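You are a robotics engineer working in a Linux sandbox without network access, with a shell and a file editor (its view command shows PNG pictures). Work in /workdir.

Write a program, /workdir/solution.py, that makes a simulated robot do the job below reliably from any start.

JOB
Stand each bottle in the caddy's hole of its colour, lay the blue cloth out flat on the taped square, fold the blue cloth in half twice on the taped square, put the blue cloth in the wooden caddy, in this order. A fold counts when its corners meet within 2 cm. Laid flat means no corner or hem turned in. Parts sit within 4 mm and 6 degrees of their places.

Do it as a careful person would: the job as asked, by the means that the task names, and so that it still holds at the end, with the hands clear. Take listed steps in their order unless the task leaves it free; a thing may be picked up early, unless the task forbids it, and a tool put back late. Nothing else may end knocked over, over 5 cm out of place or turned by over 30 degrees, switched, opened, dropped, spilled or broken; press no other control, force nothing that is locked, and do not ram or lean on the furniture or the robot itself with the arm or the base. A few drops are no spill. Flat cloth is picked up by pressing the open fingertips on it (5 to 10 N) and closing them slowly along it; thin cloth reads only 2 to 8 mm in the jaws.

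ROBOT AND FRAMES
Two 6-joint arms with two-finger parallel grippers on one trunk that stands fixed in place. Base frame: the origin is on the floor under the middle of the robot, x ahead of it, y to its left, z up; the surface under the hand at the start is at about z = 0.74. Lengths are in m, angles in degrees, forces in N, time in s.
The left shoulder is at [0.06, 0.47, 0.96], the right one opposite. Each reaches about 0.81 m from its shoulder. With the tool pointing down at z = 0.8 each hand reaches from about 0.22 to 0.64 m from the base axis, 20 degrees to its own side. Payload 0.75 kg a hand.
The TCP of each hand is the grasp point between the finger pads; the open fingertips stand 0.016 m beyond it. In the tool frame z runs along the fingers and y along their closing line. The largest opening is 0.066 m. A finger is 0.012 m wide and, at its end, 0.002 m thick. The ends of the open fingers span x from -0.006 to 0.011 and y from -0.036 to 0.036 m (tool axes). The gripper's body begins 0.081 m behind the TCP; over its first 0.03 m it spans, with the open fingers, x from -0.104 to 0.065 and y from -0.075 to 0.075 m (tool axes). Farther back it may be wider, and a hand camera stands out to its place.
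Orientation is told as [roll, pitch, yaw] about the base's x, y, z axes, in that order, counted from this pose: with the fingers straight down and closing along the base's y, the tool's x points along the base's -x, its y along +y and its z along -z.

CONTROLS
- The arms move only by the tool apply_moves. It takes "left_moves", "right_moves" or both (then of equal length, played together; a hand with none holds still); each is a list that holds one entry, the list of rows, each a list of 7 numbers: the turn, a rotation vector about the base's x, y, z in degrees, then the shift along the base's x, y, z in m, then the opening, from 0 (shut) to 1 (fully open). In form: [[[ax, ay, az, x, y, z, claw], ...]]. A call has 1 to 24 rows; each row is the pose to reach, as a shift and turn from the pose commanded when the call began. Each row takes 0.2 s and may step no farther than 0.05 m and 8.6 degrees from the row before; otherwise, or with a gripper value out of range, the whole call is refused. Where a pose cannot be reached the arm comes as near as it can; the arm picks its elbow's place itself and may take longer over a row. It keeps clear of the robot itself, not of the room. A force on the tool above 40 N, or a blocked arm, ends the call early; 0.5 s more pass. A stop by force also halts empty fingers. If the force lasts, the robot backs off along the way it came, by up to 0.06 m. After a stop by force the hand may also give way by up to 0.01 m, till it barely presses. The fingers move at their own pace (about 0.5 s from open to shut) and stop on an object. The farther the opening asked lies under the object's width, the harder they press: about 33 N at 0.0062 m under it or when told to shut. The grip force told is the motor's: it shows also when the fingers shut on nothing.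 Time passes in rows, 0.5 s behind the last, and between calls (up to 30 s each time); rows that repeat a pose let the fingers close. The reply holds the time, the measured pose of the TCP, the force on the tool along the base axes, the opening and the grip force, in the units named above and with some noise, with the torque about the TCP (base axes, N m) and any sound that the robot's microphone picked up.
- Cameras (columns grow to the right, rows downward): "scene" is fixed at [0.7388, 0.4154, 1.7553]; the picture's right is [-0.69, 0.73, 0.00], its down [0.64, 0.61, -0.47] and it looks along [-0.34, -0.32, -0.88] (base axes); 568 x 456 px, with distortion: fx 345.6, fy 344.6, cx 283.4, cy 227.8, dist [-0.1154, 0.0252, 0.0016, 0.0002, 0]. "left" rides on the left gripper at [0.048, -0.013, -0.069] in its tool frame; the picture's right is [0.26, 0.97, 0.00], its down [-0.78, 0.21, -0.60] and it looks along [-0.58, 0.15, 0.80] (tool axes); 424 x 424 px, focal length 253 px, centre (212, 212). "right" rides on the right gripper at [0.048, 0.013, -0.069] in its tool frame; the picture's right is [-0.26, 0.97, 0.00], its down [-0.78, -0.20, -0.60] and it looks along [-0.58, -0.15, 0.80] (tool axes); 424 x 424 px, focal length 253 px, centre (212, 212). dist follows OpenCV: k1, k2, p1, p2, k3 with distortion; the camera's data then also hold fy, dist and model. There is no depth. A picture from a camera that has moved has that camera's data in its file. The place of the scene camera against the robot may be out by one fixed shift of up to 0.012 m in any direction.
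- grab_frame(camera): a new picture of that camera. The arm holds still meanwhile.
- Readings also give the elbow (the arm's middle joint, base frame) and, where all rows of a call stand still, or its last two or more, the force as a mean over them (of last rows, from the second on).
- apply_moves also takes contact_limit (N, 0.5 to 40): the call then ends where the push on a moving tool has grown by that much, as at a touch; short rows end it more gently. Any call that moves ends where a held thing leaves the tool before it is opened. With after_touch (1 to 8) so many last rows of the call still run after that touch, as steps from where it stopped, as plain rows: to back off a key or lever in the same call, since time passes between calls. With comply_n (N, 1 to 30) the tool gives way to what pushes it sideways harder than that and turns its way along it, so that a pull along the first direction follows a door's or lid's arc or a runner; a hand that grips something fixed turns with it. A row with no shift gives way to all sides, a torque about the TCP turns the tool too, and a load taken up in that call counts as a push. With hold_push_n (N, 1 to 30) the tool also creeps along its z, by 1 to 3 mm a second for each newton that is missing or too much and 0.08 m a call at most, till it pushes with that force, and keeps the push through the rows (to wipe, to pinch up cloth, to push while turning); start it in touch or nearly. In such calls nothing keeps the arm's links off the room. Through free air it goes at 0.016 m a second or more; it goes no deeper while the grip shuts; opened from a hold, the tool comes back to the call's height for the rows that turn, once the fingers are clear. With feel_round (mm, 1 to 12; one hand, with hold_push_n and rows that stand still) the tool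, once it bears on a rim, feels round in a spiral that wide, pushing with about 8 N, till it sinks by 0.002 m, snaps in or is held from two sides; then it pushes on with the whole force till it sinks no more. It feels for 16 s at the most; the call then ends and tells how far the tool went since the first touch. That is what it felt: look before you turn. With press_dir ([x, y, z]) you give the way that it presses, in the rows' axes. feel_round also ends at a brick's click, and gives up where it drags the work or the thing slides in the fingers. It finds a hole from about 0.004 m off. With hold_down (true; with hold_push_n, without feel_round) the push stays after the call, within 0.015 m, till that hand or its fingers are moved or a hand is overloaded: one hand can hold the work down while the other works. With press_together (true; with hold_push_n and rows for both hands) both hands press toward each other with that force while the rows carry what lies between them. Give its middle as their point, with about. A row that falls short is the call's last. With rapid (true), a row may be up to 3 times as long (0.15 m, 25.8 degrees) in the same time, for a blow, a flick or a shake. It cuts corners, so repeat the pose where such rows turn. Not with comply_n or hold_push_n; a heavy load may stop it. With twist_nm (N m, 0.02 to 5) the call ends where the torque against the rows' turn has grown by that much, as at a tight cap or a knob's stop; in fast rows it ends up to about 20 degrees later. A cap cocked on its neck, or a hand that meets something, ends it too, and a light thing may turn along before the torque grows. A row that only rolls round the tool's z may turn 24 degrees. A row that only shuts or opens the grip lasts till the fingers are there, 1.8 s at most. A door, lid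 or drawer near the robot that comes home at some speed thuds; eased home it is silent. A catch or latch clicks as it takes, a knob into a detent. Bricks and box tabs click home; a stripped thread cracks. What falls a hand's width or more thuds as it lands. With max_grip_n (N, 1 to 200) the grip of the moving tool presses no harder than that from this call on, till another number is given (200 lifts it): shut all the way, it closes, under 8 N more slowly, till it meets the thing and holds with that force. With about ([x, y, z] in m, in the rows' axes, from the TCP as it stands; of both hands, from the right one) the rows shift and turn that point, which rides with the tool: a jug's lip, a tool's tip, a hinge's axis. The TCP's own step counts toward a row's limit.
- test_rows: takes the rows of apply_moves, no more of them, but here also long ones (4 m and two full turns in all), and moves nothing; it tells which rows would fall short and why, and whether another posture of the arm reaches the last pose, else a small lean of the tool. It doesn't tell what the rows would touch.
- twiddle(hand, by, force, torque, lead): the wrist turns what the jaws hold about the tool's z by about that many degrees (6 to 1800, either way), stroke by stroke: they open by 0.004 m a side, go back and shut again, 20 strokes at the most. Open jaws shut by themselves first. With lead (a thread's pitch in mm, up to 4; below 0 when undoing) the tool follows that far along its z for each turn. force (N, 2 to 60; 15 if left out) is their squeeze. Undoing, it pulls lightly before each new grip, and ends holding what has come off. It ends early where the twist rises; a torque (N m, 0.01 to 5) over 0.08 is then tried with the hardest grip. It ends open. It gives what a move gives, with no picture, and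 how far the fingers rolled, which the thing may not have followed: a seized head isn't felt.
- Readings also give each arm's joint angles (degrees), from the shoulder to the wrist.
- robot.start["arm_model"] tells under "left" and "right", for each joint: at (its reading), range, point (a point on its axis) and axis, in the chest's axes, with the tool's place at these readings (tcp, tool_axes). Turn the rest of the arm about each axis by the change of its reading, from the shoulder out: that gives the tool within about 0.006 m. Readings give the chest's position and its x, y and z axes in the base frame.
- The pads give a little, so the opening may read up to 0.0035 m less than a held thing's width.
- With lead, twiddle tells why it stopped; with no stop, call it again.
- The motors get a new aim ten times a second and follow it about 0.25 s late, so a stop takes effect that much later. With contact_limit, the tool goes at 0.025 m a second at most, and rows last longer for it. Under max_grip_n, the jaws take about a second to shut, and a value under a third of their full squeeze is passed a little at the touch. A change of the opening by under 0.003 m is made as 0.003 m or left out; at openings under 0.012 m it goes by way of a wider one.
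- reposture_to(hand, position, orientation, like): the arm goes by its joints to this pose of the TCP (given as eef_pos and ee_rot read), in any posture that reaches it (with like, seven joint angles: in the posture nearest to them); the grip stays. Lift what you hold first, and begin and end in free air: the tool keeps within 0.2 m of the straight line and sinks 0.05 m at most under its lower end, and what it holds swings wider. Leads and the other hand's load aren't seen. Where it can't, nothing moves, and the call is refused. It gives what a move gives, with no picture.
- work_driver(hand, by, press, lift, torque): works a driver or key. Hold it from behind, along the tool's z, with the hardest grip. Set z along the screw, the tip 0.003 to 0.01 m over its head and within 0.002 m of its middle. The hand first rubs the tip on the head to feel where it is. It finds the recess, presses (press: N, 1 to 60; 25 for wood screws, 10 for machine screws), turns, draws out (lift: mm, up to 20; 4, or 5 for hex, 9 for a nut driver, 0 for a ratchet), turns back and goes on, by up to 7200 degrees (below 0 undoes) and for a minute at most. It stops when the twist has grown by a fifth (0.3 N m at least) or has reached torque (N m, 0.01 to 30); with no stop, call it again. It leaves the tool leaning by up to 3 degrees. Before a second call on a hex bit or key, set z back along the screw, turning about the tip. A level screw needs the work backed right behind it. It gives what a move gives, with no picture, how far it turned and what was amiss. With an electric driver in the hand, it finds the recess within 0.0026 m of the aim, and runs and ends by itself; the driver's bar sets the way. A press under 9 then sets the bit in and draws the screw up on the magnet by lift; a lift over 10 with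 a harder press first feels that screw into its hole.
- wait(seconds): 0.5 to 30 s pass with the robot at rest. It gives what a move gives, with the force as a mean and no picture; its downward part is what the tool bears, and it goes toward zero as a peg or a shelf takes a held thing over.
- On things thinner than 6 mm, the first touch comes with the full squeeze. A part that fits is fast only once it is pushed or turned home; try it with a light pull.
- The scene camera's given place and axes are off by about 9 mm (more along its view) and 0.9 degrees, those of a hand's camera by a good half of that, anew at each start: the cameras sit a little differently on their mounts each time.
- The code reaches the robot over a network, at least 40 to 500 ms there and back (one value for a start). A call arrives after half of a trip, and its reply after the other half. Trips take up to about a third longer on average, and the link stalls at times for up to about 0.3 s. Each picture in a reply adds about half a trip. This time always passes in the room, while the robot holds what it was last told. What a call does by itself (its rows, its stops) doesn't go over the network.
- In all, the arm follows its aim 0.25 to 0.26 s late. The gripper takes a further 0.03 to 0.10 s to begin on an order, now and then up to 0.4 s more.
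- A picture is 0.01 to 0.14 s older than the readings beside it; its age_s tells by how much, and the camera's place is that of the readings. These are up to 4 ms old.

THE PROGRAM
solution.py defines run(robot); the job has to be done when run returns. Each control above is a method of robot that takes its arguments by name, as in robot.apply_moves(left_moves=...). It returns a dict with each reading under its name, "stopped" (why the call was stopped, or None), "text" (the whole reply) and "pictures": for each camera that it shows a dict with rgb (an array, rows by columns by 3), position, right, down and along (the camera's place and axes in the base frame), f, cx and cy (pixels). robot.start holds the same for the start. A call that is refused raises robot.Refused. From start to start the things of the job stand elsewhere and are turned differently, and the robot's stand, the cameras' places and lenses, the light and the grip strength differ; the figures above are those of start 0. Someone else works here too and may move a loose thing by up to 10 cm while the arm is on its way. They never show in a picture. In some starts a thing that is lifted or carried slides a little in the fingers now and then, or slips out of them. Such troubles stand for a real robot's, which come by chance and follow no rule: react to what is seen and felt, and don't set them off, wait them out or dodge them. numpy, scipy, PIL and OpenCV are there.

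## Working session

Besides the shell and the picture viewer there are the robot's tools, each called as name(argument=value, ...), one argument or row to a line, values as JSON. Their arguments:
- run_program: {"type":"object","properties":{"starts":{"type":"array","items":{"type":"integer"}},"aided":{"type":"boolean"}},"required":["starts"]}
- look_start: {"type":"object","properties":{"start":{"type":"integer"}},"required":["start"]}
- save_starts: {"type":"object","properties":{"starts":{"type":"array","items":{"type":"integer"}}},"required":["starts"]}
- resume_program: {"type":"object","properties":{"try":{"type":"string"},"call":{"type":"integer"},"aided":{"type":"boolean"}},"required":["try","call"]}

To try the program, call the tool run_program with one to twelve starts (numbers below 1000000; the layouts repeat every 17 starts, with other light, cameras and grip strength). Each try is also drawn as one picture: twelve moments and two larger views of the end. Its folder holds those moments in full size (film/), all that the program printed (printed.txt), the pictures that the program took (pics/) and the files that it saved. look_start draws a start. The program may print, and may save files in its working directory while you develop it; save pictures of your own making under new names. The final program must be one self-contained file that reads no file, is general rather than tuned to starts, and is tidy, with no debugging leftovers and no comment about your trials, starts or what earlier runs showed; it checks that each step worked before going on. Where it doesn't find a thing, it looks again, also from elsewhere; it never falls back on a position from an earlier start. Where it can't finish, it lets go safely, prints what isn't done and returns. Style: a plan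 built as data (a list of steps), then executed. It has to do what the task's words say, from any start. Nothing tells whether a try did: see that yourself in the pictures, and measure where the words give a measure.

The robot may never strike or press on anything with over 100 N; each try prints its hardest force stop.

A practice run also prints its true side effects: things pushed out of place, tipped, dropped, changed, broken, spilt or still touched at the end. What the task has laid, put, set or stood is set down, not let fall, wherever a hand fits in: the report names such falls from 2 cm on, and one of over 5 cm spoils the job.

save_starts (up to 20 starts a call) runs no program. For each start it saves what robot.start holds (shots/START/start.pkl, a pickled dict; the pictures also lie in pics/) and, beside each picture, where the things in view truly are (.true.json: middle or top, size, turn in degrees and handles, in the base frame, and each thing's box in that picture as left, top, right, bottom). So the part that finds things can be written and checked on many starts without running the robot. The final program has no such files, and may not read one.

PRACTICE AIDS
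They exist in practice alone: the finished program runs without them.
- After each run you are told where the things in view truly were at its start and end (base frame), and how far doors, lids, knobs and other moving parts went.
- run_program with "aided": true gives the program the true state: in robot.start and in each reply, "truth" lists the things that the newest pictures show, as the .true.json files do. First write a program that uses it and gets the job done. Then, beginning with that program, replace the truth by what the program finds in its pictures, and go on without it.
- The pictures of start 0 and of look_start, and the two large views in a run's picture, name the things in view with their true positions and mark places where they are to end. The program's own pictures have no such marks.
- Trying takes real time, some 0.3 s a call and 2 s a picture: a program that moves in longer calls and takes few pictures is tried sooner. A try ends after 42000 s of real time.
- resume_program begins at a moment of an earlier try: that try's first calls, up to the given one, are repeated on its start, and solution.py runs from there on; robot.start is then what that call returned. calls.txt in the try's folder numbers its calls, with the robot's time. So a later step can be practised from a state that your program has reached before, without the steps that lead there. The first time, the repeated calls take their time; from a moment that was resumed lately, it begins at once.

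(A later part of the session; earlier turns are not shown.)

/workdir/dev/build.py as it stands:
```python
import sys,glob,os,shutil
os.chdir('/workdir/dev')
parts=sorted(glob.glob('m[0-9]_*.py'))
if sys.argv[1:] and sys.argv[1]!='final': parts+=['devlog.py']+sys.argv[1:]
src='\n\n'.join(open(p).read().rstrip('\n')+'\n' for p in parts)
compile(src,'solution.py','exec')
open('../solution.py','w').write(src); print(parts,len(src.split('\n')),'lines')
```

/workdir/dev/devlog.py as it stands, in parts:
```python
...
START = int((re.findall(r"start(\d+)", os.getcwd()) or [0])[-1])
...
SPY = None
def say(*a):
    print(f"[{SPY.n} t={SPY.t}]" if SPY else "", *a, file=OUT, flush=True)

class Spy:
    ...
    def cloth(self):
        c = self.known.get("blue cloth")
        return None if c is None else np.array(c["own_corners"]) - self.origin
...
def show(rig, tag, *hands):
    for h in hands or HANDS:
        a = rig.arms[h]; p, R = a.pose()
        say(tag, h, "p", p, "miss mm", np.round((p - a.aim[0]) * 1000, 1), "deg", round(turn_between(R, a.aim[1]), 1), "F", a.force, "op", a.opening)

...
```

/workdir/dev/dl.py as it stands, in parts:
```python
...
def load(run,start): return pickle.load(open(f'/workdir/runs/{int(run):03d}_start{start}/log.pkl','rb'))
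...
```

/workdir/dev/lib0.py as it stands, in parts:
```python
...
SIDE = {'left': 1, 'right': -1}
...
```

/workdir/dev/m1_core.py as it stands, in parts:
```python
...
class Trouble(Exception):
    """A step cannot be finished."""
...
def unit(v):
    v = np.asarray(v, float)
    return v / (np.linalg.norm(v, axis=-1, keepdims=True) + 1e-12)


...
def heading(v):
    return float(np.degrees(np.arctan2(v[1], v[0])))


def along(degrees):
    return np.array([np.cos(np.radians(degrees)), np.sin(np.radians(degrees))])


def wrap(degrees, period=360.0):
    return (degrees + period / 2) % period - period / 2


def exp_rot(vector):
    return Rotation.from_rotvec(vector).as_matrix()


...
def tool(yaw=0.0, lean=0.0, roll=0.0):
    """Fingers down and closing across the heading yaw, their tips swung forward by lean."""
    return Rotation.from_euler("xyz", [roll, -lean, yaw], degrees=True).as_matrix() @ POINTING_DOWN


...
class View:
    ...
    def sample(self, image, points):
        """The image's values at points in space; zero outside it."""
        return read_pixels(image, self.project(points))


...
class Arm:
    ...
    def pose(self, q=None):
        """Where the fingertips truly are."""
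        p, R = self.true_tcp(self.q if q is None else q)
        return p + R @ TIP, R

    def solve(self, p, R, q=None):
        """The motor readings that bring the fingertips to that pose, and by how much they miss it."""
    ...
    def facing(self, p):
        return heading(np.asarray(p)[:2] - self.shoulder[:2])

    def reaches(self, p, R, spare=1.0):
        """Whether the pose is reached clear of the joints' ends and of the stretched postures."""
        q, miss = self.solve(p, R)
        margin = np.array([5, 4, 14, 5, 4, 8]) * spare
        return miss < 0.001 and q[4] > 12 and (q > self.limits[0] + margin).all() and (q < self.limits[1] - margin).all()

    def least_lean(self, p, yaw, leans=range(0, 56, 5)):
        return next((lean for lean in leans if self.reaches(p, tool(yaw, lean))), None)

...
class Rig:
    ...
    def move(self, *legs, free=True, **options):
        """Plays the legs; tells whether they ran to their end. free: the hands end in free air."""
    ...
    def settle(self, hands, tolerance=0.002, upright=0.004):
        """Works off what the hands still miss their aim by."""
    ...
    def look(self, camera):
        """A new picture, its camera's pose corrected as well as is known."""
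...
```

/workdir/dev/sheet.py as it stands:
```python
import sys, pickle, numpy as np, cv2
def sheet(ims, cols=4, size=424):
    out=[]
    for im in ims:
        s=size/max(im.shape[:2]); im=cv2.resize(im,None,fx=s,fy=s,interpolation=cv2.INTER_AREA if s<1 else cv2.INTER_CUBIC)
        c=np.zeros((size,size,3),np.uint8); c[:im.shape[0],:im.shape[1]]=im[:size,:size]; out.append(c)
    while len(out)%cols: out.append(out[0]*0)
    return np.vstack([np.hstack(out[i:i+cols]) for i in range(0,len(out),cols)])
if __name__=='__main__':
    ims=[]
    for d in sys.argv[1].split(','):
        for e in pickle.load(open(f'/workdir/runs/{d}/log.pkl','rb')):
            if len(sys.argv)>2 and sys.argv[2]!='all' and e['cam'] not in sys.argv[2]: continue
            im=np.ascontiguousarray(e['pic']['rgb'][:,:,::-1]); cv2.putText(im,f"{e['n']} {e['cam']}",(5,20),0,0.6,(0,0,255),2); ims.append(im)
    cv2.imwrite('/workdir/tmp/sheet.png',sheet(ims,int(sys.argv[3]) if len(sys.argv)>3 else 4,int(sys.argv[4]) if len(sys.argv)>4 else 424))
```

View /workdir/tmp/a.png

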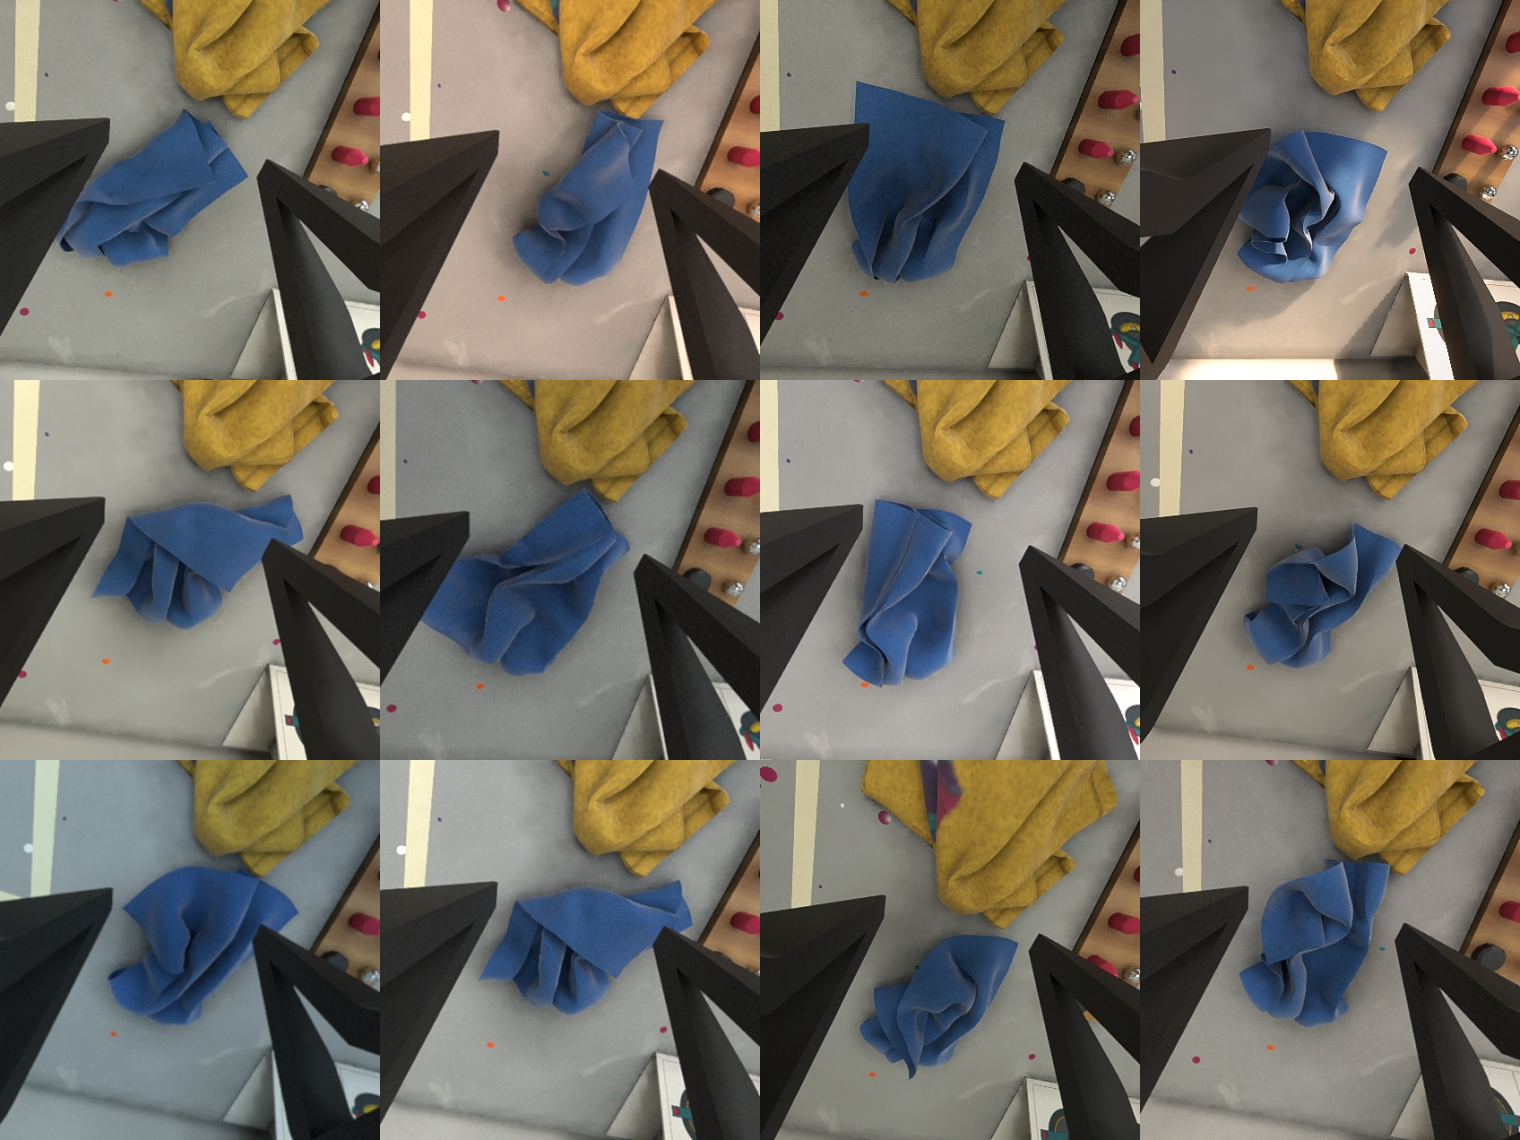

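```bash
cd /workdir/dev; cat > m2_cloth.py <<'EOF'
# ---------------------------------------------------------------- seeing the cloth

CELL = 0.002
CORNER_OF_PLAN = np.array([-0.3, -0.56])
PLAN = CORNER_OF_PLAN + CELL * np.stack(np.meshgrid(np.arange(380), np.arange(560), indexing="ij"), -1)


def blueness(view):
    """Per pixel: about 1 on the cloth, 0 on the table."""
    return view.log[..., 2] - view.log[..., 0]


def cloth_plan(view):
    blue = view.sample(blueness(view), at(PLAN, 0.002))
    seen = view.sample(view.clear, at(PLAN, 0.002)) > 0.99
    mask = (blue > 0.5) & seen
    n, labels, stats, _ = cv2.connectedComponentsWithStats(mask.astype(np.uint8))
    return (labels == 1 + stats[1:, 4].argmax()) if n > 1 else mask, seen


# ---------------------------------------------------------------- handling the cloth

def in_air(arm, p, yaw, tilt=0):
    """The hand's axes at p for that heading, tilted outward just as far as its reach needs."""
    across = np.r_[along(arm.facing(p) - 90), 0]
    for angle in range(tilt, 61, 5):
        R = exp_rot(across * np.radians(angle)) @ tool(yaw)
        if arm.reaches(p, R):
            return R
    raise Trouble(f"out of reach {arm.name} {p} {yaw}")


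def nearest_yaw(arm, p, yaw):
    """Of the two headings that close along the same line, the one nearer to the arm's own."""
    return arm.facing(p) + wrap(yaw - arm.facing(p), 180)
EOF
cat > e5.py <<'EOF'
def pinch(rig, hand, xy, yaw, claw=1.0, force=7.0, rows=7, tag=""):
    arm = rig.arms[hand]
    lean = arm.least_lean(at(xy), yaw)
    say("pinch", hand, xy, "yaw", round(yaw), "lean", lean, "claw", claw)
    R = tool(yaw, lean)
    rig.move(leg(**{hand: to(at(xy, 0.09), R, claw)}), leg(0.03, **{hand: to(at(xy, 0.03))}), leg(**{hand: to()}))
    show(rig, "above", hand); rig.settle([hand]); show(rig, "settled", hand)
    rig.move(leg(0.012, **{hand: to(at(xy, 0.002))}), leg(rows=2, **{hand: to(press=force)}))
    show(rig, "pressed", hand); rig.look(hand, tag + "down")
    rig.move(leg(rows=rows, **{hand: to(claw=0.0, press=force)}), leg(**{hand: to(press=force)}))
    show(rig, "shut", hand)
    rig.move(leg(0.015, rows=2, **{hand: to(at(xy, 0.04))}))
    show(rig, "lifted", hand); rig.look(hand, tag + "up")

def park(hand):
    return to([-0.10, SIDE[hand] * 0.36, 1.05], tool(-SIDE[hand] * 45, 0), 1.0)

def top_look(rig, hand, xy, tag, z=1.1):
    arm = rig.arms[hand]; yaw = arm.facing(xy)
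    p = np.r_[np.array(xy) - 0.07 * along(yaw), z]
    lean = next(l for l in range(-15, 40, 5) if arm.reaches(p, tool(yaw, l)))
    rig.move(leg(**{hand: to(p, tool(yaw, lean), 1.0)}), leg(**{hand: to()}))
    return rig.look(hand, tag)

def lay(rig, hand, T, d, yaw, length, extra=0.04):
    arm = rig.arms[hand]
    a, b, c = at(T, length + 0.02), at(T + d * length, 0.03), at(T + d * (length + extra), 0.015)
    rig.move(leg(**{hand: to(a, in_air(arm, a, yaw))}), leg(rows=4, **{hand: to()}))
    rig.look("scene", "hang" + hand[0]); say("hanging", SPY.cloth() - arm.pose()[0])
    rig.move(leg(0.03, **{hand: to(b, in_air(arm, b, yaw))}), leg(0.02, **{hand: to(c, in_air(arm, c, yaw))}), leg(rows=3, **{hand: to(claw=0.6)}),
             leg(**{hand: to(c + 0.1 * UP)}), leg(**{hand: park(hand)}))

@harness
def run(robot):
    rig = Rig(robot); V = [0,1,2,3,4,5,6,7,8,10,11,12].index(START)
    L, Rr = rig.arms["left"], rig.arms["right"]
    rig.look("left"); rig.look("right")
    rig.move(leg(left=to([0.0, 0.2, 1.0], tool(-90)), right=to([0.0, -0.2, 1.0], tool(90))), leg(left=to(), right=to()))
    show(rig, "look2"); rig.look("left"); rig.look("right"); rig.look("scene")
    rig.move(leg(left=to(at([-0.08, 0.16], 0.12), tool(-45)), right=to(at([-0.08, -0.13], 0.14), tool(45))), leg(left=to(), right=to()))
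    show(rig, "look3"); rig.look("left"); rig.look("right")
    rig.move(leg(right=to([-0.10, -0.36, 1.05], tool(45)), left=to(at([-0.05, 0.1], 0.03), tool(-45, 10 * (V % 4)))), leg(left=to()))
    show(rig, "above", "left"); rig.settle(["left"]); show(rig, "settled", "left")
    for f in (0, 5, 10, 15, 7):
        rig.move(leg(0.012, rows=2, left=to(at([-0.05, 0.1]), press=f)), leg(rows=2, left=to(press=f)), free=False); show(rig, f"press {f}", "left")
    rig.move(leg(left=to(at([-0.05, 0.1], 0.18))))
    c = np.array(robot.known["blue cloth"]["centre"]) - robot.origin
    rig.move(leg(left=to(at(c, 0.18), tool(L.facing(c), L.least_lean(at(c), L.facing(c))))))
    pinch(rig, "left", c[:2], L.facing(c), 1.0, 2.0, 4, "heap")
    p = at(c, 0.28); rig.move(leg(left=to(p, in_air(L, p, L.facing(p)))))
    T, d = np.array([-0.07, -0.07]), along(55)
    lay(rig, "left", T, d, -45, 0.24, 0.05)
    view = top_look(rig, "right", [0.0, 0.03], "laid1")
    C = robot.cloth(); k = (C[:, :2] @ d).argmin(); say("corners", C, "trailing", k)
    mask, _ = cloth_plan(view)
    near = mask & (np.linalg.norm(PLAN - C[k, :2], axis=-1) < 0.05)
    way = unit(PLAN[near].mean(0) - C[k, :2]); say("way", heading(way), "angle", near.sum() * CELL**2 / (np.pi * 0.05**2) * 360)
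    claw, inset, turn = [(1.0, 0.04, 0), (0.7, 0.03, 0), (0.8, 0.036, 90), (1.0, 0.018, 90)][V % 4]
    xy = C[k, :2] + way * inset
    yaw = nearest_yaw(Rr, xy, heading(way) + turn) if turn == 0 else heading(way) - 90
    pinch(rig, "right", xy, yaw, claw, 7.0, 7, "p2")
    p = at(xy + way * 0.08, 0.36); rig.move(leg(right=to(p, in_air(Rr, p, yaw))))
    T, d = np.array([-0.09, 0.09]), along(-55)
    face = [-55, 35, 125][V // 4] - turn
    if face < -100: face += 180; say("other way round")
    lay(rig, "right", T, d, face, 0.30, 0.03)
    top_look(rig, "left", [0.0, -0.03], "laid2"); say("corners", robot.cloth(), robot.known["blue cloth"]["lies_open"])
EOF
python3 build.py e5.py; cd ..; python3 - <<'EOF'
import sys; sys.path.insert(0,'dev')
from dl import *
s=pickle.load(open('/workdir/shots/0/start.pkl','rb'))
class F: start=s
rig=Rig(F); rig.calibration.rough_stand=np.array([-.432,0,0])
print(rig.arms['left'].limits)
Rr=rig.arms['right']; L=rig.arms['left']
for face in (-145,-100,-55,35,125,160):
    out=[]
    for p in (at([-0.09,0.09],0.32),at(np.array([-0.09,0.09])+along(-55)*.33,0.015)):
        try: R=in_air(Rr,p,face); out.append((round(np.degrees(np.arccos(-R[2,2]))),Rr.solve(p,R)[0].round()))
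        except Trouble as e: out.append(None)
    print(face,out)
EOF
```

```text
['m1_core.py', 'm2_cloth.py', 'devlog.py', 'e5.py'] 781 lines
[[-175. -104.    2. -175. -105. -175.]
 [ 175.   70.  178.  175.  126.  175.]]
-145 [(30, array([  64.,   37.,   38.,   -0.,   75., -152.])), None]
-100 [(30, array([ 63.,  37.,  38.,   0.,  75., 163.])), (0, array([ 31.,  53.,  61.,   0.,  66., 131.]))]
-55 [(30, array([ 63.,  37.,  37.,   0.,  76., 118.])), (0, array([31., 54., 59.,  0., 67., 86.]))]
35 [(30, array([63., 40., 31.,  0., 79., 28.])), (0, array([32., 55., 57.,  0., 68., -3.]))]
125 [(30, array([ 64.,  39.,  33.,  -0.,  78., -61.])), (0, array([ 32.,  54.,  59.,  -0.,  67., -93.]))]
160 [(30, array([ 64.,  38.,  35.,  -0.,  77., -96.])), (0, array([  32.,   53.,   61.,   -0.,   66., -128.]))]
```

run_program(
  starts=[0,1,2,3,4,5,6,7,8,10,11,12],
  aided=true,
)

```text
start 0: the program ran to its end; ended at 73 s after 42 calls; force stops 0; side effects: kit towel is still touched; picture: runs/005_start0/film.png
truly, at the start (base frame, m): white squeeze bottle middle [0.373, -0.534, 0.794], turned 179.0 degrees; violet squeeze bottle middle [0.285, -0.23, 0.794], turned 158.0 degrees; teal squeeze bottle middle [0.278, -0.46, 0.794], turned 123.0 degrees; black squeeze bottle middle [0.276, -0.34, 0.794], turned 120.0 degrees; blue cloth middle [0.598, 0.306, 0.754], its own corners [[0.627, 0.316, 0.741], [0.674, 0.26, 0.743], [0.549, 0.376, 0.774], [0.543, 0.421, 0.741]], 31% lying open; taped square top [0.432, 0.0, 0.74], turned -90.0 degrees; wooden caddy top [0.475, -0.35, 0.745], turned -90.0 degrees; yellow t-shirt middle [0.367, 0.338, 0.762], its own corners (two of the hem, then the upper outer ends) [[0.344, 0.389, 0.743], [0.373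, 0.334, 0.742], [0.305, 0.306, 0.741], [0.482, 0.382, 0.741]], the middle of its top edge [0.402, 0.293, 0.742], 22% lying open; wooden caddy middle [0.447, -0.35, 0.756], turned -90.0 degrees
truly, at the end (base frame, m): white squeeze bottle middle [0.373, -0.534, 0.794], turned 179.0 degrees; violet squeeze bottle middle [0.285, -0.23, 0.794], turned 158.0 degrees; teal squeeze bottle middle [0.278, -0.46, 0.794], turned 123.0 degrees; black squeeze bottle middle [0.276, -0.34, 0.794], turned 120.0 degrees; blue cloth middle [0.511, 0.138, 0.76], its own corners [[0.527, 0.121, 0.742], [0.558, 0.057, 0.757], [0.431, 0.225, 0.741], [0.447, 0.11, 0.787]], 24% lying open; wooden caddy top [0.475, -0.35, 0.745], turned -90.0 degrees; yellow t-shirt middle [0.367, 0.338, 0.762], its own corners (two of the hem, then the upper outer ends) [[0.344, 0.389, 0.743], [0.373, 0.334, 0.742], [0.305, 0.306, 0.741], [0.482, 0.382, 0.741]], the middle of its top edge [0.402, 0.293, 0.742], 22% lying open; canvas post middle [0.342, 0.506, 0.766], turned 180.0 degrees; canvas post middle [0.392, 0.506, 0.766], turned 180.0 degrees; canvas post middle [0.442, 0.506, 0.766], turned 180.0 degrees; steel ball middle [0.342, 0.554, 0.76], turned 180.0 degrees; steel ball middle [0.392, 0.554, 0.76], turned 180.0 degrees; canvas post middle [0.492, 0.506, 0.766], turned 180.0 degrees; folded yellow t-shirt middle [0.753, -0.11, 0.75], turned -91.0 degrees; parts board middle [0.442, 0.53, 0.746], turned -90.0 degrees; steel ball middle [0.442, 0.554, 0.76], turned 180.0 degrees
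EXCEPTION

start 1: the program ran to its end; ended at 66 s after 40 calls; force stops 0; side effects: kit towel is still touched; picture: runs/005_start1/film.png
truly, at the start (base frame, m): white squeeze bottle middle [0.284, -0.398, 0.794], turned 175.0 degrees; violet squeeze bottle middle [0.278, -0.226, 0.794], turned -119.0 degrees; teal squeeze bottle middle [0.374, -0.544, 0.794], turned -143.0 degrees; black squeeze bottle middle [0.291, -0.319, 0.794], turned 98.0 degrees; blue cloth middle [0.594, 0.363, 0.754], its own corners [[0.625, 0.37, 0.741], [0.676, 0.319, 0.746], [0.557, 0.425, 0.743], [0.476, 0.422, 0.747]], 30% lying open; taped square top [0.432, 0.0, 0.74], turned -90.0 degrees; wooden caddy top [0.475, -0.35, 0.745], turned -90.0 degrees; wooden caddy middle [0.447, -0.35, 0.756], turned -90.0 degrees; yellow t-shirt middle [0.367, 0.338, 0.762], its own corners (two of the hem, then the upper outer ends) [[0.344, 0.389, 0.743], [0.373, 0.334, 0.742], [0.305, 0.306, 0.741], [0.482, 0.382, 0.741]], the middle of its top edge [0.402, 0.293, 0.742], 22% lying open
truly, at the end (base frame, m): white squeeze bottle middle [0.284, -0.398, 0.794], turned 175.0 degrees; violet squeeze bottle middle [0.278, -0.226, 0.794], turned -119.0 degrees; teal squeeze bottle middle [0.374, -0.544, 0.794], turned -143.0 degrees; blue cloth middle [0.486, 0.134, 0.756], its own corners [[0.476, 0.06, 0.744], [0.542, 0.129, 0.741], [0.489, 0.237, 0.741], [0.438, 0.082, 0.742]], 26% lying open; taped square top [0.432, 0.0, 0.74], turned -90.0 degrees; wooden caddy top [0.475, -0.35, 0.745], turned -90.0 degrees; yellow t-shirt middle [0.367, 0.338, 0.762], its own corners (two of the hem, then the upper outer ends) [[0.344, 0.389, 0.743], [0.373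, 0.334, 0.742], [0.305, 0.306, 0.741], [0.482, 0.382, 0.742]], the middle of its top edge [0.402, 0.293, 0.742], 22% lying open; canvas post middle [0.342, 0.506, 0.766], turned 180.0 degrees; canvas post middle [0.392, 0.506, 0.766], turned 180.0 degrees; folded yellow t-shirt middle [0.753, -0.11, 0.75], turned -91.0 degrees; folded yellow t-shirt middle [0.755, -0.113, 0.771], turned -89.0 degrees; canvas post middle [0.442, 0.506, 0.766], turned 180.0 degrees; steel ball middle [0.342, 0.554, 0.76], turned 180.0 degrees; steel ball middle [0.392, 0.554, 0.76], turned 180.0 degrees; canvas post middle [0.492, 0.506, 0.766], turned 180.0 degrees; steel ball middle [0.442, 0.554, 0.76], turned 180.0 degrees
EXCEPTION

start 2: the program ran to its end; ended at 49 s after 30 calls; force stops 1, the hardest at 42 N; side effects: none; picture: runs/005_start2/film.png
truly, at the start (base frame, m): white squeeze bottle middle [0.273, -0.344, 0.794], turned -15.0 degrees; violet squeeze bottle middle [0.272, -0.252, 0.794], turned -152.0 degrees; teal squeeze bottle middle [0.26, -0.41, 0.794], turned 95.0 degrees; black squeeze bottle middle [0.329, -0.507, 0.794], turned 132.0 degrees; blue cloth middle [0.6, 0.335, 0.754], its own corners [[0.644, 0.372, 0.741], [0.694, 0.321, 0.748], [0.484, 0.256, 0.741], [0.487, 0.41, 0.743]], 42% lying open; taped square top [0.432, 0.0, 0.74], turned -90.0 degrees; wooden caddy top [0.475, -0.35, 0.745], turned -90.0 degrees; wooden caddy middle [0.447, -0.35, 0.756], turned -90.0 degrees; yellow t-shirt middle [0.367, 0.338, 0.762], its own corners (two of the hem, then the upper outer ends) [[0.344, 0.389, 0.743], [0.373, 0.334, 0.742], [0.305, 0.306, 0.741], [0.482, 0.382, 0.741]], the middle of its top edge [0.402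, 0.293, 0.742], 22% lying open
truly, at the end (base frame, m): white squeeze bottle middle [0.273, -0.344, 0.794], turned -15.0 degrees; violet squeeze bottle middle [0.272, -0.252, 0.794], turned -152.0 degrees; teal squeeze bottle middle [0.26, -0.41, 0.794], turned 95.0 degrees; black squeeze bottle middle [0.329, -0.507, 0.794], turned 132.0 degrees; blue cloth middle [0.508, 0.146, 0.761], its own corners [[0.547, 0.15, 0.741], [0.466, 0.049, 0.743], [0.405, 0.123, 0.741], [0.44, 0.135, 0.741]], 29% lying open; taped square top [0.432, 0.0, 0.74], turned -90.0 degrees; wooden caddy top [0.475, -0.35, 0.745], turned -90.0 degrees; yellow t-shirt middle [0.367, 0.338, 0.762], its own corners (two of the hem, then the upper outer ends) [[0.344, 0.389, 0.743], [0.373, 0.334, 0.742], [0.305, 0.306, 0.741], [0.482, 0.382, 0.741]], the middle of its top edge [0.402, 0.293, 0.742], 22% lying open; canvas post middle [0.342, 0.506, 0.766], turned 180.0 degrees; canvas post middle [0.392, 0.506, 0.766], turned 180.0 degrees; canvas post middle [0.442, 0.506, 0.766], turned 180.0 degrees; steel ball middle [0.342, 0.554, 0.76], turned 180.0 degrees; steel ball middle [0.392, 0.554, 0.76], turned 180.0 degrees; canvas post middle [0.492, 0.506, 0.766], turned 180.0 degrees; steel ball middle [0.442, 0.554, 0.76], turned 180.0 degrees; parts board middle [0.442, 0.53, 0.746], turned -90.0 degrees
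EXCEPTION

start 3: the program ran to its end; ended at 63 s after 32 calls; force stops 0; side effects: none; picture: runs/005_start3/film.png
truly, at the start (base frame, m): white squeeze bottle middle [0.279, -0.382, 0.794], turned -180.0 degrees; violet squeeze bottle middle [0.289, -0.243, 0.794], turned 179.0 degrees; teal squeeze bottle middle [0.269, -0.492, 0.794], turned 163.0 degrees; black squeeze bottle middle [0.28, -0.326, 0.794], turned 83.0 degrees; blue cloth middle [0.623, 0.334, 0.756], its own corners [[0.648, 0.353, 0.741], [0.702, 0.3, 0.742], [0.635, 0.268, 0.743], [0.522, 0.42, 0.741]], 35% lying open; taped square top [0.432, 0.0, 0.74], turned -90.0 degrees; wooden caddy top [0.475, -0.35, 0.745], turned -90.0 degrees; wooden caddy middle [0.447, -0.35, 0.756], turned -90.0 degrees; yellow t-shirt middle [0.367, 0.338, 0.762], its own corners (two of the hem, then the upper outer ends) [[0.344, 0.389, 0.743], [0.373, 0.334, 0.742], [0.305, 0.306, 0.741], [0.482, 0.382, 0.741]], the middle of its top edge [0.402, 0.293, 0.742], 22% lying open; folded yellow t-shirt middle [0.755, -0.113, 0.771], turned -89.0 degrees; folded yellow t-shirt middle [0.753, -0.11, 0.75], turned -91.0 degrees
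truly, at the end (base frame, m): white squeeze bottle middle [0.279, -0.382, 0.794], turned -180.0 degrees; violet squeeze bottle middle [0.289, -0.243, 0.794], turned 179.0 degrees; teal squeeze bottle middle [0.269, -0.492, 0.794], turned 163.0 degrees; black squeeze bottle middle [0.28, -0.326, 0.794], turned 83.0 degrees; blue cloth middle [0.517, 0.147, 0.758], its own corners [[0.527, 0.121, 0.741], [0.589, 0.071, 0.766], [0.534, 0.104, 0.741], [0.441, 0.139, 0.741]], 25% lying open; taped square top [0.432, 0.0, 0.74], turned -90.0 degrees; wooden caddy top [0.475, -0.35, 0.745], turned -90.0 degrees; yellow t-shirt middle [0.367, 0.338, 0.762], its own corners (two of the hem, then the upper outer ends) [[0.344, 0.389, 0.743], [0.373, 0.334, 0.742], [0.305, 0.306, 0.741], [0.482, 0.382, 0.741]], the middle of its top edge [0.402, 0.293, 0.742], 22% lying open; canvas post middle [0.342, 0.506, 0.766], turned 180.0 degrees; canvas post middle [0.392, 0.506, 0.766], turned 180.0 degrees; canvas post middle [0.442, 0.506, 0.766], turned 180.0 degrees; steel ball middle [0.342, 0.554, 0.76], turned 180.0 degrees; steel ball middle [0.392, 0.554, 0.76], turned -180.0 degrees; canvas post middle [0.492, 0.506, 0.766], turned 180.0 degrees; steel ball middle [0.442, 0.554, 0.76], turned -180.0 degrees; parts board middle [0.442, 0.53, 0.746], turned -90.0 degrees
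EXCEPTION

start 4: the program ran to its end; ended at 75 s after 45 calls; force stops 0; side effects: kit towel is still touched; picture: runs/005_start4/film.png
truly, at the start (base frame, m): white squeeze bottle middle [0.262, -0.423, 0.794], turned -178.0 degrees; violet squeeze bottle middle [0.267, -0.244, 0.794], turned -176.0 degrees; teal squeeze bottle middle [0.321, -0.581, 0.794], turned -15.0 degrees; black squeeze bottle middle [0.277, -0.345, 0.794], turned -172.0 degrees; blue cloth middle [0.567, 0.361, 0.757], its own corners [[0.593, 0.371, 0.741], [0.634, 0.263, 0.763], [0.587, 0.404, 0.767], [0.513, 0.47, 0.742]], 31% lying open; taped square top [0.432, 0.0, 0.74], turned -90.0 degrees; wooden caddy top [0.475, -0.35, 0.745], turned -90.0 degrees; wooden caddy middle [0.447, -0.35, 0.756], turned -90.0 degrees; yellow t-shirt middle [0.367, 0.338, 0.762], its own corners (two of the hem, then the upper outer ends) [[0.344, 0.389, 0.743], [0.373, 0.334, 0.742], [0.305, 0.306, 0.741], [0.482, 0.382, 0.741]], the middle of its top edge [0.402, 0.293, 0.742], 22% lying open
truly, at the end (base frame, m): white squeeze bottle middle [0.262, -0.423, 0.794], turned -178.0 degrees; violet squeeze bottle middle [0.267, -0.244, 0.794], turned -176.0 degrees; teal squeeze bottle middle [0.321, -0.581, 0.794], turned -15.0 degrees; black squeeze bottle middle [0.277, -0.345, 0.794], turned -172.0 degrees; blue cloth middle [0.49, 0.127, 0.767], its own corners [[0.517, 0.037, 0.744], [0.429, 0.03, 0.824], [0.552, 0.162, 0.746], [0.505, 0.133, 0.741]], 29% lying open; taped square top [0.432, 0.0, 0.74], turned -90.0 degrees; wooden caddy top [0.475, -0.35, 0.745], turned -90.0 degrees; yellow t-shirt middle [0.367, 0.338, 0.762], its own corners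 (two of the hem, then the upper outer ends) [[0.344, 0.389, 0.743], [0.373, 0.334, 0.742], [0.305, 0.306, 0.741], [0.482, 0.382, 0.741]], the middle of its top edge [0.402, 0.293, 0.742], 22% lying open; canvas post middle [0.342, 0.506, 0.766], turned 180.0 degrees; canvas post middle [0.392, 0.506, 0.766], turned 180.0 degrees; folded yellow t-shirt middle [0.753, -0.11, 0.75], turned -91.0 degrees; folded yellow t-shirt middle [0.755, -0.113, 0.771], turned -89.0 degrees; canvas post middle [0.442, 0.506, 0.766], turned 180.0 degrees; steel ball middle [0.342, 0.554, 0.76], turned 180.0 degrees; steel ball middle [0.392, 0.554, 0.76], turned 180.0 degrees; canvas post middle [0.492, 0.506, 0.766], turned 180.0 degrees
EXCEPTION

start 5: the program ran to its end; ended at 64 s after 36 calls; force stops 0; side effects: none; picture: runs/005_start5/film.png
truly, at the start (base frame, m): white squeeze bottle middle [0.276, -0.516, 0.794], turned -152.0 degrees; violet squeeze bottle middle [0.338, -0.51, 0.794], turned -76.0 degrees; teal squeeze bottle middle [0.28, -0.378, 0.794], turned -115.0 degrees; black squeeze bottle middle [0.271, -0.316, 0.794], turned 177.0 degrees; blue cloth middle [0.596, 0.331, 0.756], its own corners [[0.639, 0.333, 0.741], [0.644, 0.198, 0.741], [0.507, 0.393, 0.776], [0.528, 0.427, 0.741]], 39% lying open; taped square top [0.432, 0.0, 0.74], turned -90.0 degrees; wooden caddy top [0.475, -0.35, 0.745], turned -90.0 degrees; wooden caddy middle [0.447, -0.35, 0.756], turned -90.0 degrees; yellow t-shirt middle [0.367, 0.338, 0.762], its own corners (two of the hem, then the upper outer ends) [[0.344, 0.389, 0.743], [0.373, 0.334, 0.742], [0.305, 0.306, 0.741], [0.482, 0.382, 0.741]], the middle of its top edge [0.402, 0.293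, 0.742], 22% lying open
truly, at the end (base frame, m): white squeeze bottle middle [0.276, -0.516, 0.794], turned -152.0 degrees; violet squeeze bottle middle [0.338, -0.51, 0.794], turned -76.0 degrees; teal squeeze bottle middle [0.28, -0.378, 0.794], turned -115.0 degrees; black squeeze bottle middle [0.271, -0.316, 0.794], turned 177.0 degrees; blue cloth middle [0.51, 0.136, 0.752], its own corners [[0.521, 0.051, 0.741], [0.445, 0.088, 0.741], [0.411, 0.157, 0.741], [0.465, 0.102, 0.744]], 30% lying open; taped square top [0.432, 0.0, 0.74], turned -90.0 degrees; wooden caddy top [0.475, -0.35, 0.745], turned -90.0 degrees; yellow t-shirt middle [0.367, 0.338, 0.762], its own corners (two of the hem, then the upper outer ends) [[0.344, 0.389, 0.743], [0.373, 0.334, 0.742], [0.305, 0.306, 0.741], [0.482, 0.382, 0.741]], the middle of its top edge [0.402, 0.293, 0.742], 22% lying open; canvas post middle [0.342, 0.506, 0.766], turned 180.0 degrees; canvas post middle [0.392, 0.506, 0.766], turned 180.0 degrees; canvas post middle [0.442, 0.506, 0.766], turned 180.0 degrees; steel ball middle [0.342, 0.554, 0.76], turned 180.0 degrees; steel ball middle [0.392, 0.554, 0.76], turned 180.0 degrees; canvas post middle [0.492, 0.506, 0.766], turned 180.0 degrees; parts board middle [0.442, 0.53, 0.746], turned -90.0 degrees; steel ball middle [0.442, 0.554, 0.76], turned 180.0 degrees
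EXCEPTION

start 6: the program ran to its end; ended at 48 s after 33 calls; force stops 0; side effects: none; picture: runs/005_start6/film.png
truly, at the start (base frame, m): white squeeze bottle middle [0.298, -0.535, 0.794], turned 150.0 degrees; violet squeeze bottle middle [0.272, -0.218, 0.794], turned -29.0 degrees; teal squeeze bottle middle [0.29, -0.399, 0.794], turned -151.0 degrees; black squeeze bottle middle [0.271, -0.299, 0.794], turned -49.0 degrees; blue cloth middle [0.616, 0.323, 0.758], its own corners [[0.647, 0.342, 0.741], [0.705, 0.318, 0.743], [0.512, 0.32, 0.764], [0.514, 0.376, 0.741]], 28% lying open; taped square top [0.432, 0.0, 0.74], turned -90.0 degrees; wooden caddy top [0.475, -0.35, 0.745], turned -90.0 degrees; wooden caddy middle [0.447, -0.35, 0.756], turned -90.0 degrees; yellow t-shirt middle [0.367, 0.338, 0.762], its own corners (two of the hem, then the upper outer ends) [[0.344, 0.389, 0.743], [0.373, 0.334, 0.742], [0.305, 0.306, 0.741], [0.482, 0.382, 0.741]], the middle of its top edge [0.402, 0.293, 0.742], 22% lying open; folded yellow t-shirt middle [0.755, -0.113, 0.771], turned -89.0 degrees; folded yellow t-shirt middle [0.753, -0.11, 0.75], turned -91.0 degrees
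truly, at the end (base frame, m): white squeeze bottle middle [0.298, -0.535, 0.794], turned 150.0 degrees; violet squeeze bottle middle [0.272, -0.218, 0.794], turned -29.0 degrees; teal squeeze bottle middle [0.29, -0.399, 0.794], turned -151.0 degrees; black squeeze bottle middle [0.271, -0.299, 0.794], turned -49.0 degrees; blue cloth middle [0.49, 0.121, 0.756], its own corners [[0.414, 0.049, 0.741], [0.458, 0.017, 0.744], [0.411, 0.133, 0.743], [0.409, 0.118, 0.741]], 35% lying open; taped square top [0.432, 0.0, 0.74], turned -90.0 degrees; wooden caddy top [0.475, -0.35, 0.745], turned -90.0 degrees; yellow t-shirt middle [0.367, 0.338, 0.762], its own corners (two of the hem, then the upper outer ends) [[0.344, 0.389, 0.743], [0.373, 0.334, 0.742], [0.305, 0.306, 0.741], [0.482, 0.382, 0.741]], the middle of its top edge [0.402, 0.293, 0.742], 22% lying open; canvas post middle [0.342, 0.506, 0.766], turned 180.0 degrees; canvas post middle [0.392, 0.506, 0.766], turned 180.0 degrees; canvas post middle [0.442, 0.506, 0.766], turned 180.0 degrees; steel ball middle [0.342, 0.554, 0.76], turned 180.0 degrees; steel ball middle [0.392, 0.554, 0.76], turned 180.0 degrees; canvas post middle [0.492, 0.506, 0.766], turned 180.0 degrees; steel ball middle [0.442, 0.554, 0.76], turned 180.0 degrees; parts board middle [0.442, 0.53, 0.746], turned -90.0 degrees
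EXCEPTION

start 7: the program ran to its end; ended at 52 s after 32 calls; force stops 1, the hardest at 43 N; side effects: none; picture: runs/005_start7/film.png
truly, at the start (base frame, m): white squeeze bottle middle [0.281, -0.391, 0.794], turned -109.0 degrees; violet squeeze bottle middle [0.271, -0.213, 0.794], turned -37.0 degrees; teal squeeze bottle middle [0.373, -0.566, 0.794], turned 80.0 degrees; black squeeze bottle middle [0.283, -0.311, 0.794], turned 166.0 degrees; blue cloth middle [0.624, 0.342, 0.758], its own corners [[0.656, 0.337, 0.741], [0.698, 0.29, 0.743], [0.625, 0.294, 0.758], [0.539, 0.437, 0.741]], 28% lying open; taped square top [0.432, 0.0, 0.74], turned -90.0 degrees; wooden caddy top [0.475, -0.35, 0.745], turned -90.0 degrees; wooden caddy middle [0.447, -0.35, 0.756], turned -90.0 degrees; yellow t-shirt middle [0.367, 0.338, 0.762], its own corners (two of the hem, then the upper outer ends) [[0.344, 0.389, 0.743], [0.373, 0.334, 0.742], [0.305, 0.306, 0.741], [0.482, 0.382, 0.741]], the middle of its top edge [0.402, 0.293, 0.742], 22% lying open
truly, at the end (base frame, m): white squeeze bottle middle [0.281, -0.391, 0.794], turned -109.0 degrees; violet squeeze bottle middle [0.271, -0.213, 0.794], turned -37.0 degrees; teal squeeze bottle middle [0.373, -0.566, 0.794], turned 80.0 degrees; black squeeze bottle middle [0.283, -0.311, 0.794], turned 166.0 degrees; blue cloth middle [0.514, 0.156, 0.758], its own corners [[0.506, 0.083, 0.741], [0.493, 0.069, 0.753], [0.526, 0.145, 0.745], [0.486, 0.19, 0.743]], 27% lying open; taped square top [0.432, 0.0, 0.74], turned -90.0 degrees; yellow t-shirt middle [0.367, 0.338, 0.762], its own corners (two of the hem, then the upper outer ends) [[0.344, 0.389, 0.743],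 [0.373, 0.334, 0.742], [0.305, 0.306, 0.741], [0.482, 0.382, 0.741]], the middle of its top edge [0.402, 0.293, 0.742], 22% lying open; canvas post middle [0.342, 0.506, 0.766], turned 180.0 degrees; canvas post middle [0.392, 0.506, 0.766], turned 180.0 degrees; canvas post middle [0.442, 0.506, 0.766], turned 180.0 degrees; steel ball middle [0.342, 0.554, 0.76], turned 180.0 degrees; steel ball middle [0.392, 0.554, 0.76], turned 180.0 degrees; canvas post middle [0.492, 0.506, 0.766], turned 180.0 degrees; steel ball middle [0.442, 0.554, 0.76], turned 180.0 degrees; parts board middle [0.442, 0.53, 0.746], turned -90.0 degrees; steel ball middle [0.492, 0.554, 0.76], turned 180.0 degrees
EXCEPTION

start 8: the program ran to its end; ended at 79 s after 45 calls; force stops 0; side effects: kit towel is still touched; picture: runs/005_start8/film.png
truly, at the start (base frame, m): white squeeze bottle middle [0.284, -0.285, 0.794], turned -177.0 degrees; violet squeeze bottle middle [0.286, -0.227, 0.794], turned -152.0 degrees; teal squeeze bottle middle [0.267, -0.426, 0.794], turned 76.0 degrees; black squeeze bottle middle [0.28, -0.522, 0.794], turned -153.0 degrees; blue cloth middle [0.599, 0.345, 0.753], its own corners [[0.631, 0.347, 0.741], [0.679, 0.306, 0.741], [0.56, 0.266, 0.741], [0.505, 0.451, 0.741]], 37% lying open; taped square top [0.432, 0.0, 0.74], turned -90.0 degrees; wooden caddy top [0.475, -0.35, 0.745], turned -90.0 degrees; wooden caddy middle [0.447, -0.35, 0.756], turned -90.0 degrees; yellow t-shirt middle [0.367, 0.338, 0.762], its own corners (two of the hem, then the upper outer ends) [[0.344, 0.389, 0.743], [0.373, 0.334, 0.742], [0.305, 0.306, 0.741], [0.482, 0.382, 0.741]], the middle of its top edge [0.402, 0.293, 0.742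], 22% lying open
truly, at the end (base frame, m): white squeeze bottle middle [0.284, -0.285, 0.794], turned -177.0 degrees; violet squeeze bottle middle [0.286, -0.227, 0.794], turned -152.0 degrees; black squeeze bottle middle [0.28, -0.522, 0.794], turned -153.0 degrees; blue cloth middle [0.505, 0.145, 0.761], its own corners [[0.495, 0.04, 0.783], [0.519, 0.078, 0.798], [0.484, 0.107, 0.754], [0.403, 0.128, 0.745]], 28% lying open; taped square top [0.432, 0.0, 0.74], turned -90.0 degrees; wooden caddy top [0.475, -0.35, 0.745], turned -90.0 degrees; folded yellow t-shirt middle [0.753, -0.11, 0.75], turned -91.0 degrees; folded yellow t-shirt middle [0.755, -0.113, 0.771], turned -89.0 degrees; yellow t-shirt middle [0.367, 0.338, 0.762], its own corners (two of the hem, then the upper outer ends) [[0.344, 0.389, 0.743], [0.373, 0.334, 0.742], [0.305, 0.306, 0.741], [0.482, 0.382, 0.742]], the middle of its top edge [0.402, 0.293, 0.742], 22% lying open; canvas post middle [0.342, 0.506, 0.766], turned 180.0 degrees; canvas post middle [0.392, 0.506, 0.766], turned 180.0 degrees; canvas post middle [0.442, 0.506, 0.766], turned 180.0 degrees; steel ball middle [0.342, 0.554, 0.76], turned 180.0 degrees; steel ball middle [0.392, 0.554, 0.76], turned -180.0 degrees; canvas post middle [0.492, 0.506, 0.766], turned 180.0 degrees; steel ball middle [0.442, 0.554, 0.76], turned -180.0 degrees
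EXCEPTION

start 10: the program ran to its end; ended at 52 s after 35 calls; force stops 0; side effects: none; picture: runs/005_start10/film.png
truly, at the start (base frame, m): white squeeze bottle middle [0.264, -0.428, 0.794], turned 82.0 degrees; violet squeeze bottle middle [0.285, -0.254, 0.794], turned 159.0 degrees; teal squeeze bottle middle [0.34, -0.55, 0.794], turned 38.0 degrees; black squeeze bottle middle [0.295, -0.314, 0.794], turned 176.0 degrees; blue cloth middle [0.613, 0.335, 0.762], its own corners [[0.635, 0.346, 0.741], [0.66, 0.231, 0.741], [0.653, 0.345, 0.798], [0.528, 0.386, 0.741]], 30% lying open; taped square top [0.432, 0.0, 0.74], turned -90.0 degrees; wooden caddy top [0.475, -0.35, 0.745], turned -90.0 degrees; wooden caddy middle [0.447, -0.35, 0.756], turned -90.0 degrees; yellow t-shirt middle [0.367, 0.338, 0.762], its own corners (two of the hem, then the upper outer ends) [[0.344, 0.389, 0.743], [0.373, 0.334, 0.742], [0.305, 0.306, 0.741], [0.482, 0.382, 0.741]], the middle of its top edge [0.402, 0.293, 0.742], 22% lying open; folded yellow t-shirt middle [0.755, -0.113, 0.771], turned -89.0 degrees
truly, at the end (base frame, m): white squeeze bottle middle [0.264, -0.428, 0.794], turned 82.0 degrees; violet squeeze bottle middle [0.285, -0.254, 0.794], turned 159.0 degrees; teal squeeze bottle middle [0.34, -0.55, 0.794], turned 38.0 degrees; black squeeze bottle middle [0.295, -0.314, 0.794], turned 176.0 degrees; blue cloth middle [0.526, 0.163, 0.756], its own corners [[0.529, 0.15, 0.741], [0.505, 0.039, 0.741], [0.567, 0.156, 0.794], [0.478, 0.227, 0.745]], 29% lying open; wooden caddy top [0.475, -0.35, 0.745], turned -90.0 degrees; yellow t-shirt middle [0.367, 0.338, 0.762], its own corners (two of the hem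, then the upper outer ends) [[0.344, 0.389, 0.743], [0.373, 0.334, 0.742], [0.305, 0.306, 0.741], [0.482, 0.382, 0.741]], the middle of its top edge [0.402, 0.293, 0.742], 22% lying open; canvas post middle [0.342, 0.506, 0.766], turned 180.0 degrees; canvas post middle [0.392, 0.506, 0.766], turned 180.0 degrees; canvas post middle [0.442, 0.506, 0.766], turned 180.0 degrees; steel ball middle [0.342, 0.554, 0.76], turned 180.0 degrees; steel ball middle [0.392, 0.554, 0.76], turned 180.0 degrees; canvas post middle [0.492, 0.506, 0.766], turned 180.0 degrees; steel ball middle [0.442, 0.554, 0.76], turned 180.0 degrees; parts board middle [0.442, 0.53, 0.746], turned -90.0 degrees; steel ball middle [0.492, 0.554, 0.76], turned 180.0 degrees
EXCEPTION

start 11: the program ran to its end; ended at 72 s after 36 calls; force stops 0; side effects: none; picture: runs/005_start11/film.png
truly, at the start (base frame, m): white squeeze bottle middle [0.369, -0.534, 0.794], turned -125.0 degrees; violet squeeze bottle middle [0.317, -0.239, 0.794], turned 8.0 degrees; teal squeeze bottle middle [0.319, -0.426, 0.794], turned -178.0 degrees; black squeeze bottle middle [0.318, -0.329, 0.794], turned -60.0 degrees; blue cloth middle [0.66, 0.342, 0.756], its own corners [[0.687, 0.364, 0.741], [0.733, 0.297, 0.755], [0.724, 0.338, 0.794], [0.547, 0.42, 0.741]], 32% lying open; taped square top [0.482, 0.0, 0.74], turned -90.0 degrees; wooden caddy top [0.525, -0.35, 0.745], turned -90.0 degrees; wooden caddy middle [0.497, -0.35, 0.756], turned -90.0 degrees; yellow t-shirt middle [0.417, 0.338, 0.762], its own corners (two of the hem, then the upper outer ends) [[0.394, 0.389, 0.743], [0.423, 0.334, 0.742], [0.355, 0.305, 0.741], [0.532, 0.382, 0.741]], the middle of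 its top edge [0.452, 0.293, 0.742], 22% lying open
truly, at the end (base frame, m): white squeeze bottle middle [0.369, -0.534, 0.794], turned -125.0 degrees; violet squeeze bottle middle [0.317, -0.239, 0.794], turned 8.0 degrees; teal squeeze bottle middle [0.319, -0.426, 0.794], turned -178.0 degrees; black squeeze bottle middle [0.318, -0.329, 0.794], turned -60.0 degrees; blue cloth middle [0.591, 0.161, 0.754], its own corners [[0.609, 0.036, 0.741], [0.649, 0.108, 0.772], [0.667, 0.16, 0.742], [0.502, 0.228, 0.744]], 29% lying open; taped square top [0.482, 0.0, 0.74], turned -90.0 degrees; wooden caddy top [0.525, -0.35, 0.745], turned -90.0 degrees; yellow t-shirt middle [0.417, 0.338, 0.762], its own corners (two of the hem, then the upper outer ends) [[0.394, 0.389, 0.743], [0.423, 0.334, 0.742], [0.355, 0.305, 0.741], [0.532, 0.382, 0.741]], the middle of its top edge [0.452, 0.293, 0.742], 22% lying open; canvas post middle [0.392, 0.506, 0.766], turned 180.0 degrees; canvas post middle [0.442, 0.506, 0.766], turned 180.0 degrees; canvas post middle [0.492, 0.506, 0.766], turned 180.0 degrees; steel ball middle [0.392, 0.554, 0.76], turned 180.0 degrees; steel ball middle [0.442, 0.554, 0.76], turned 180.0 degrees; canvas post middle [0.542, 0.506, 0.766], turned 180.0 degrees; steel ball middle [0.492, 0.554, 0.76], turned 180.0 degrees; parts board middle [0.492, 0.53, 0.746], turned -90.0 degrees
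EXCEPTION

start 12: the program ran to its end; ended at 47 s after 33 calls; force stops 0; side effects: none; picture: runs/005_start12/film.png
truly, at the start (base frame, m): white squeeze bottle middle [0.323, -0.564, 0.794], turned -179.0 degrees; violet squeeze bottle middle [0.273, -0.246, 0.794], turned -94.0 degrees; teal squeeze bottle middle [0.274, -0.399, 0.794], turned -169.0 degrees; black squeeze bottle middle [0.286, -0.313, 0.794], turned 179.0 degrees; blue cloth middle [0.593, 0.301, 0.752], its own corners [[0.635, 0.321, 0.741], [0.625, 0.212, 0.741], [0.561, 0.204, 0.746], [0.503, 0.41, 0.741]], 47% lying open; taped square top [0.432, 0.0, 0.74], turned -90.0 degrees; wooden caddy top [0.475, -0.35, 0.745], turned -90.0 degrees; wooden caddy middle [0.447, -0.35, 0.756], turned -90.0 degrees; yellow t-shirt middle [0.367, 0.338, 0.762], its own corners (two of the hem, then the upper outer ends) [[0.344, 0.389, 0.743], [0.373, 0.334, 0.742], [0.305, 0.306, 0.741], [0.482, 0.382, 0.741]], the middle of its top edge [0.402, 0.293, 0.742], 22% lying open; folded yellow t-shirt middle [0.755, -0.113, 0.771], turned -89.0 degrees; folded yellow t-shirt middle [0.753, -0.11, 0.75], turned -91.0 degrees
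truly, at the end (base frame, m): white squeeze bottle middle [0.323, -0.564, 0.794], turned -179.0 degrees; violet squeeze bottle middle [0.273, -0.246, 0.794], turned -94.0 degrees; teal squeeze bottle middle [0.274, -0.399, 0.794], turned -169.0 degrees; black squeeze bottle middle [0.286, -0.313, 0.794], turned 179.0 degrees; blue cloth middle [0.506, 0.133, 0.756], its own corners [[0.531, 0.047, 0.741], [0.482, 0.098, 0.743], [0.478, 0.081, 0.748], [0.442, 0.203, 0.741]], 22% lying open; taped square top [0.432, 0.0, 0.74], turned -90.0 degrees; wooden caddy top [0.475, -0.35, 0.745], turned -90.0 degrees; yellow t-shirt middle [0.367, 0.338, 0.762], its own corners (two of the hem, then the upper outer ends) [[0.344, 0.389, 0.743], [0.373, 0.334, 0.742], [0.305, 0.306, 0.741], [0.482, 0.382, 0.741]], the middle of its top edge [0.402, 0.293, 0.742], 22% lying open; canvas post middle [0.342, 0.506, 0.766], turned 180.0 degrees; canvas post middle [0.392, 0.506, 0.766], turned 180.0 degrees; canvas post middle [0.442, 0.506, 0.766], turned 180.0 degrees; steel ball middle [0.342, 0.554, 0.76], turned 180.0 degrees; steel ball middle [0.392, 0.554, 0.76], turned 180.0 degrees; canvas post middle [0.492, 0.506, 0.766], turned 180.0 degrees; steel ball middle [0.442, 0.554, 0.76], turned 180.0 degrees; parts board middle [0.442, 0.53, 0.746], turned -90.0 degrees
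EXCEPTION
```

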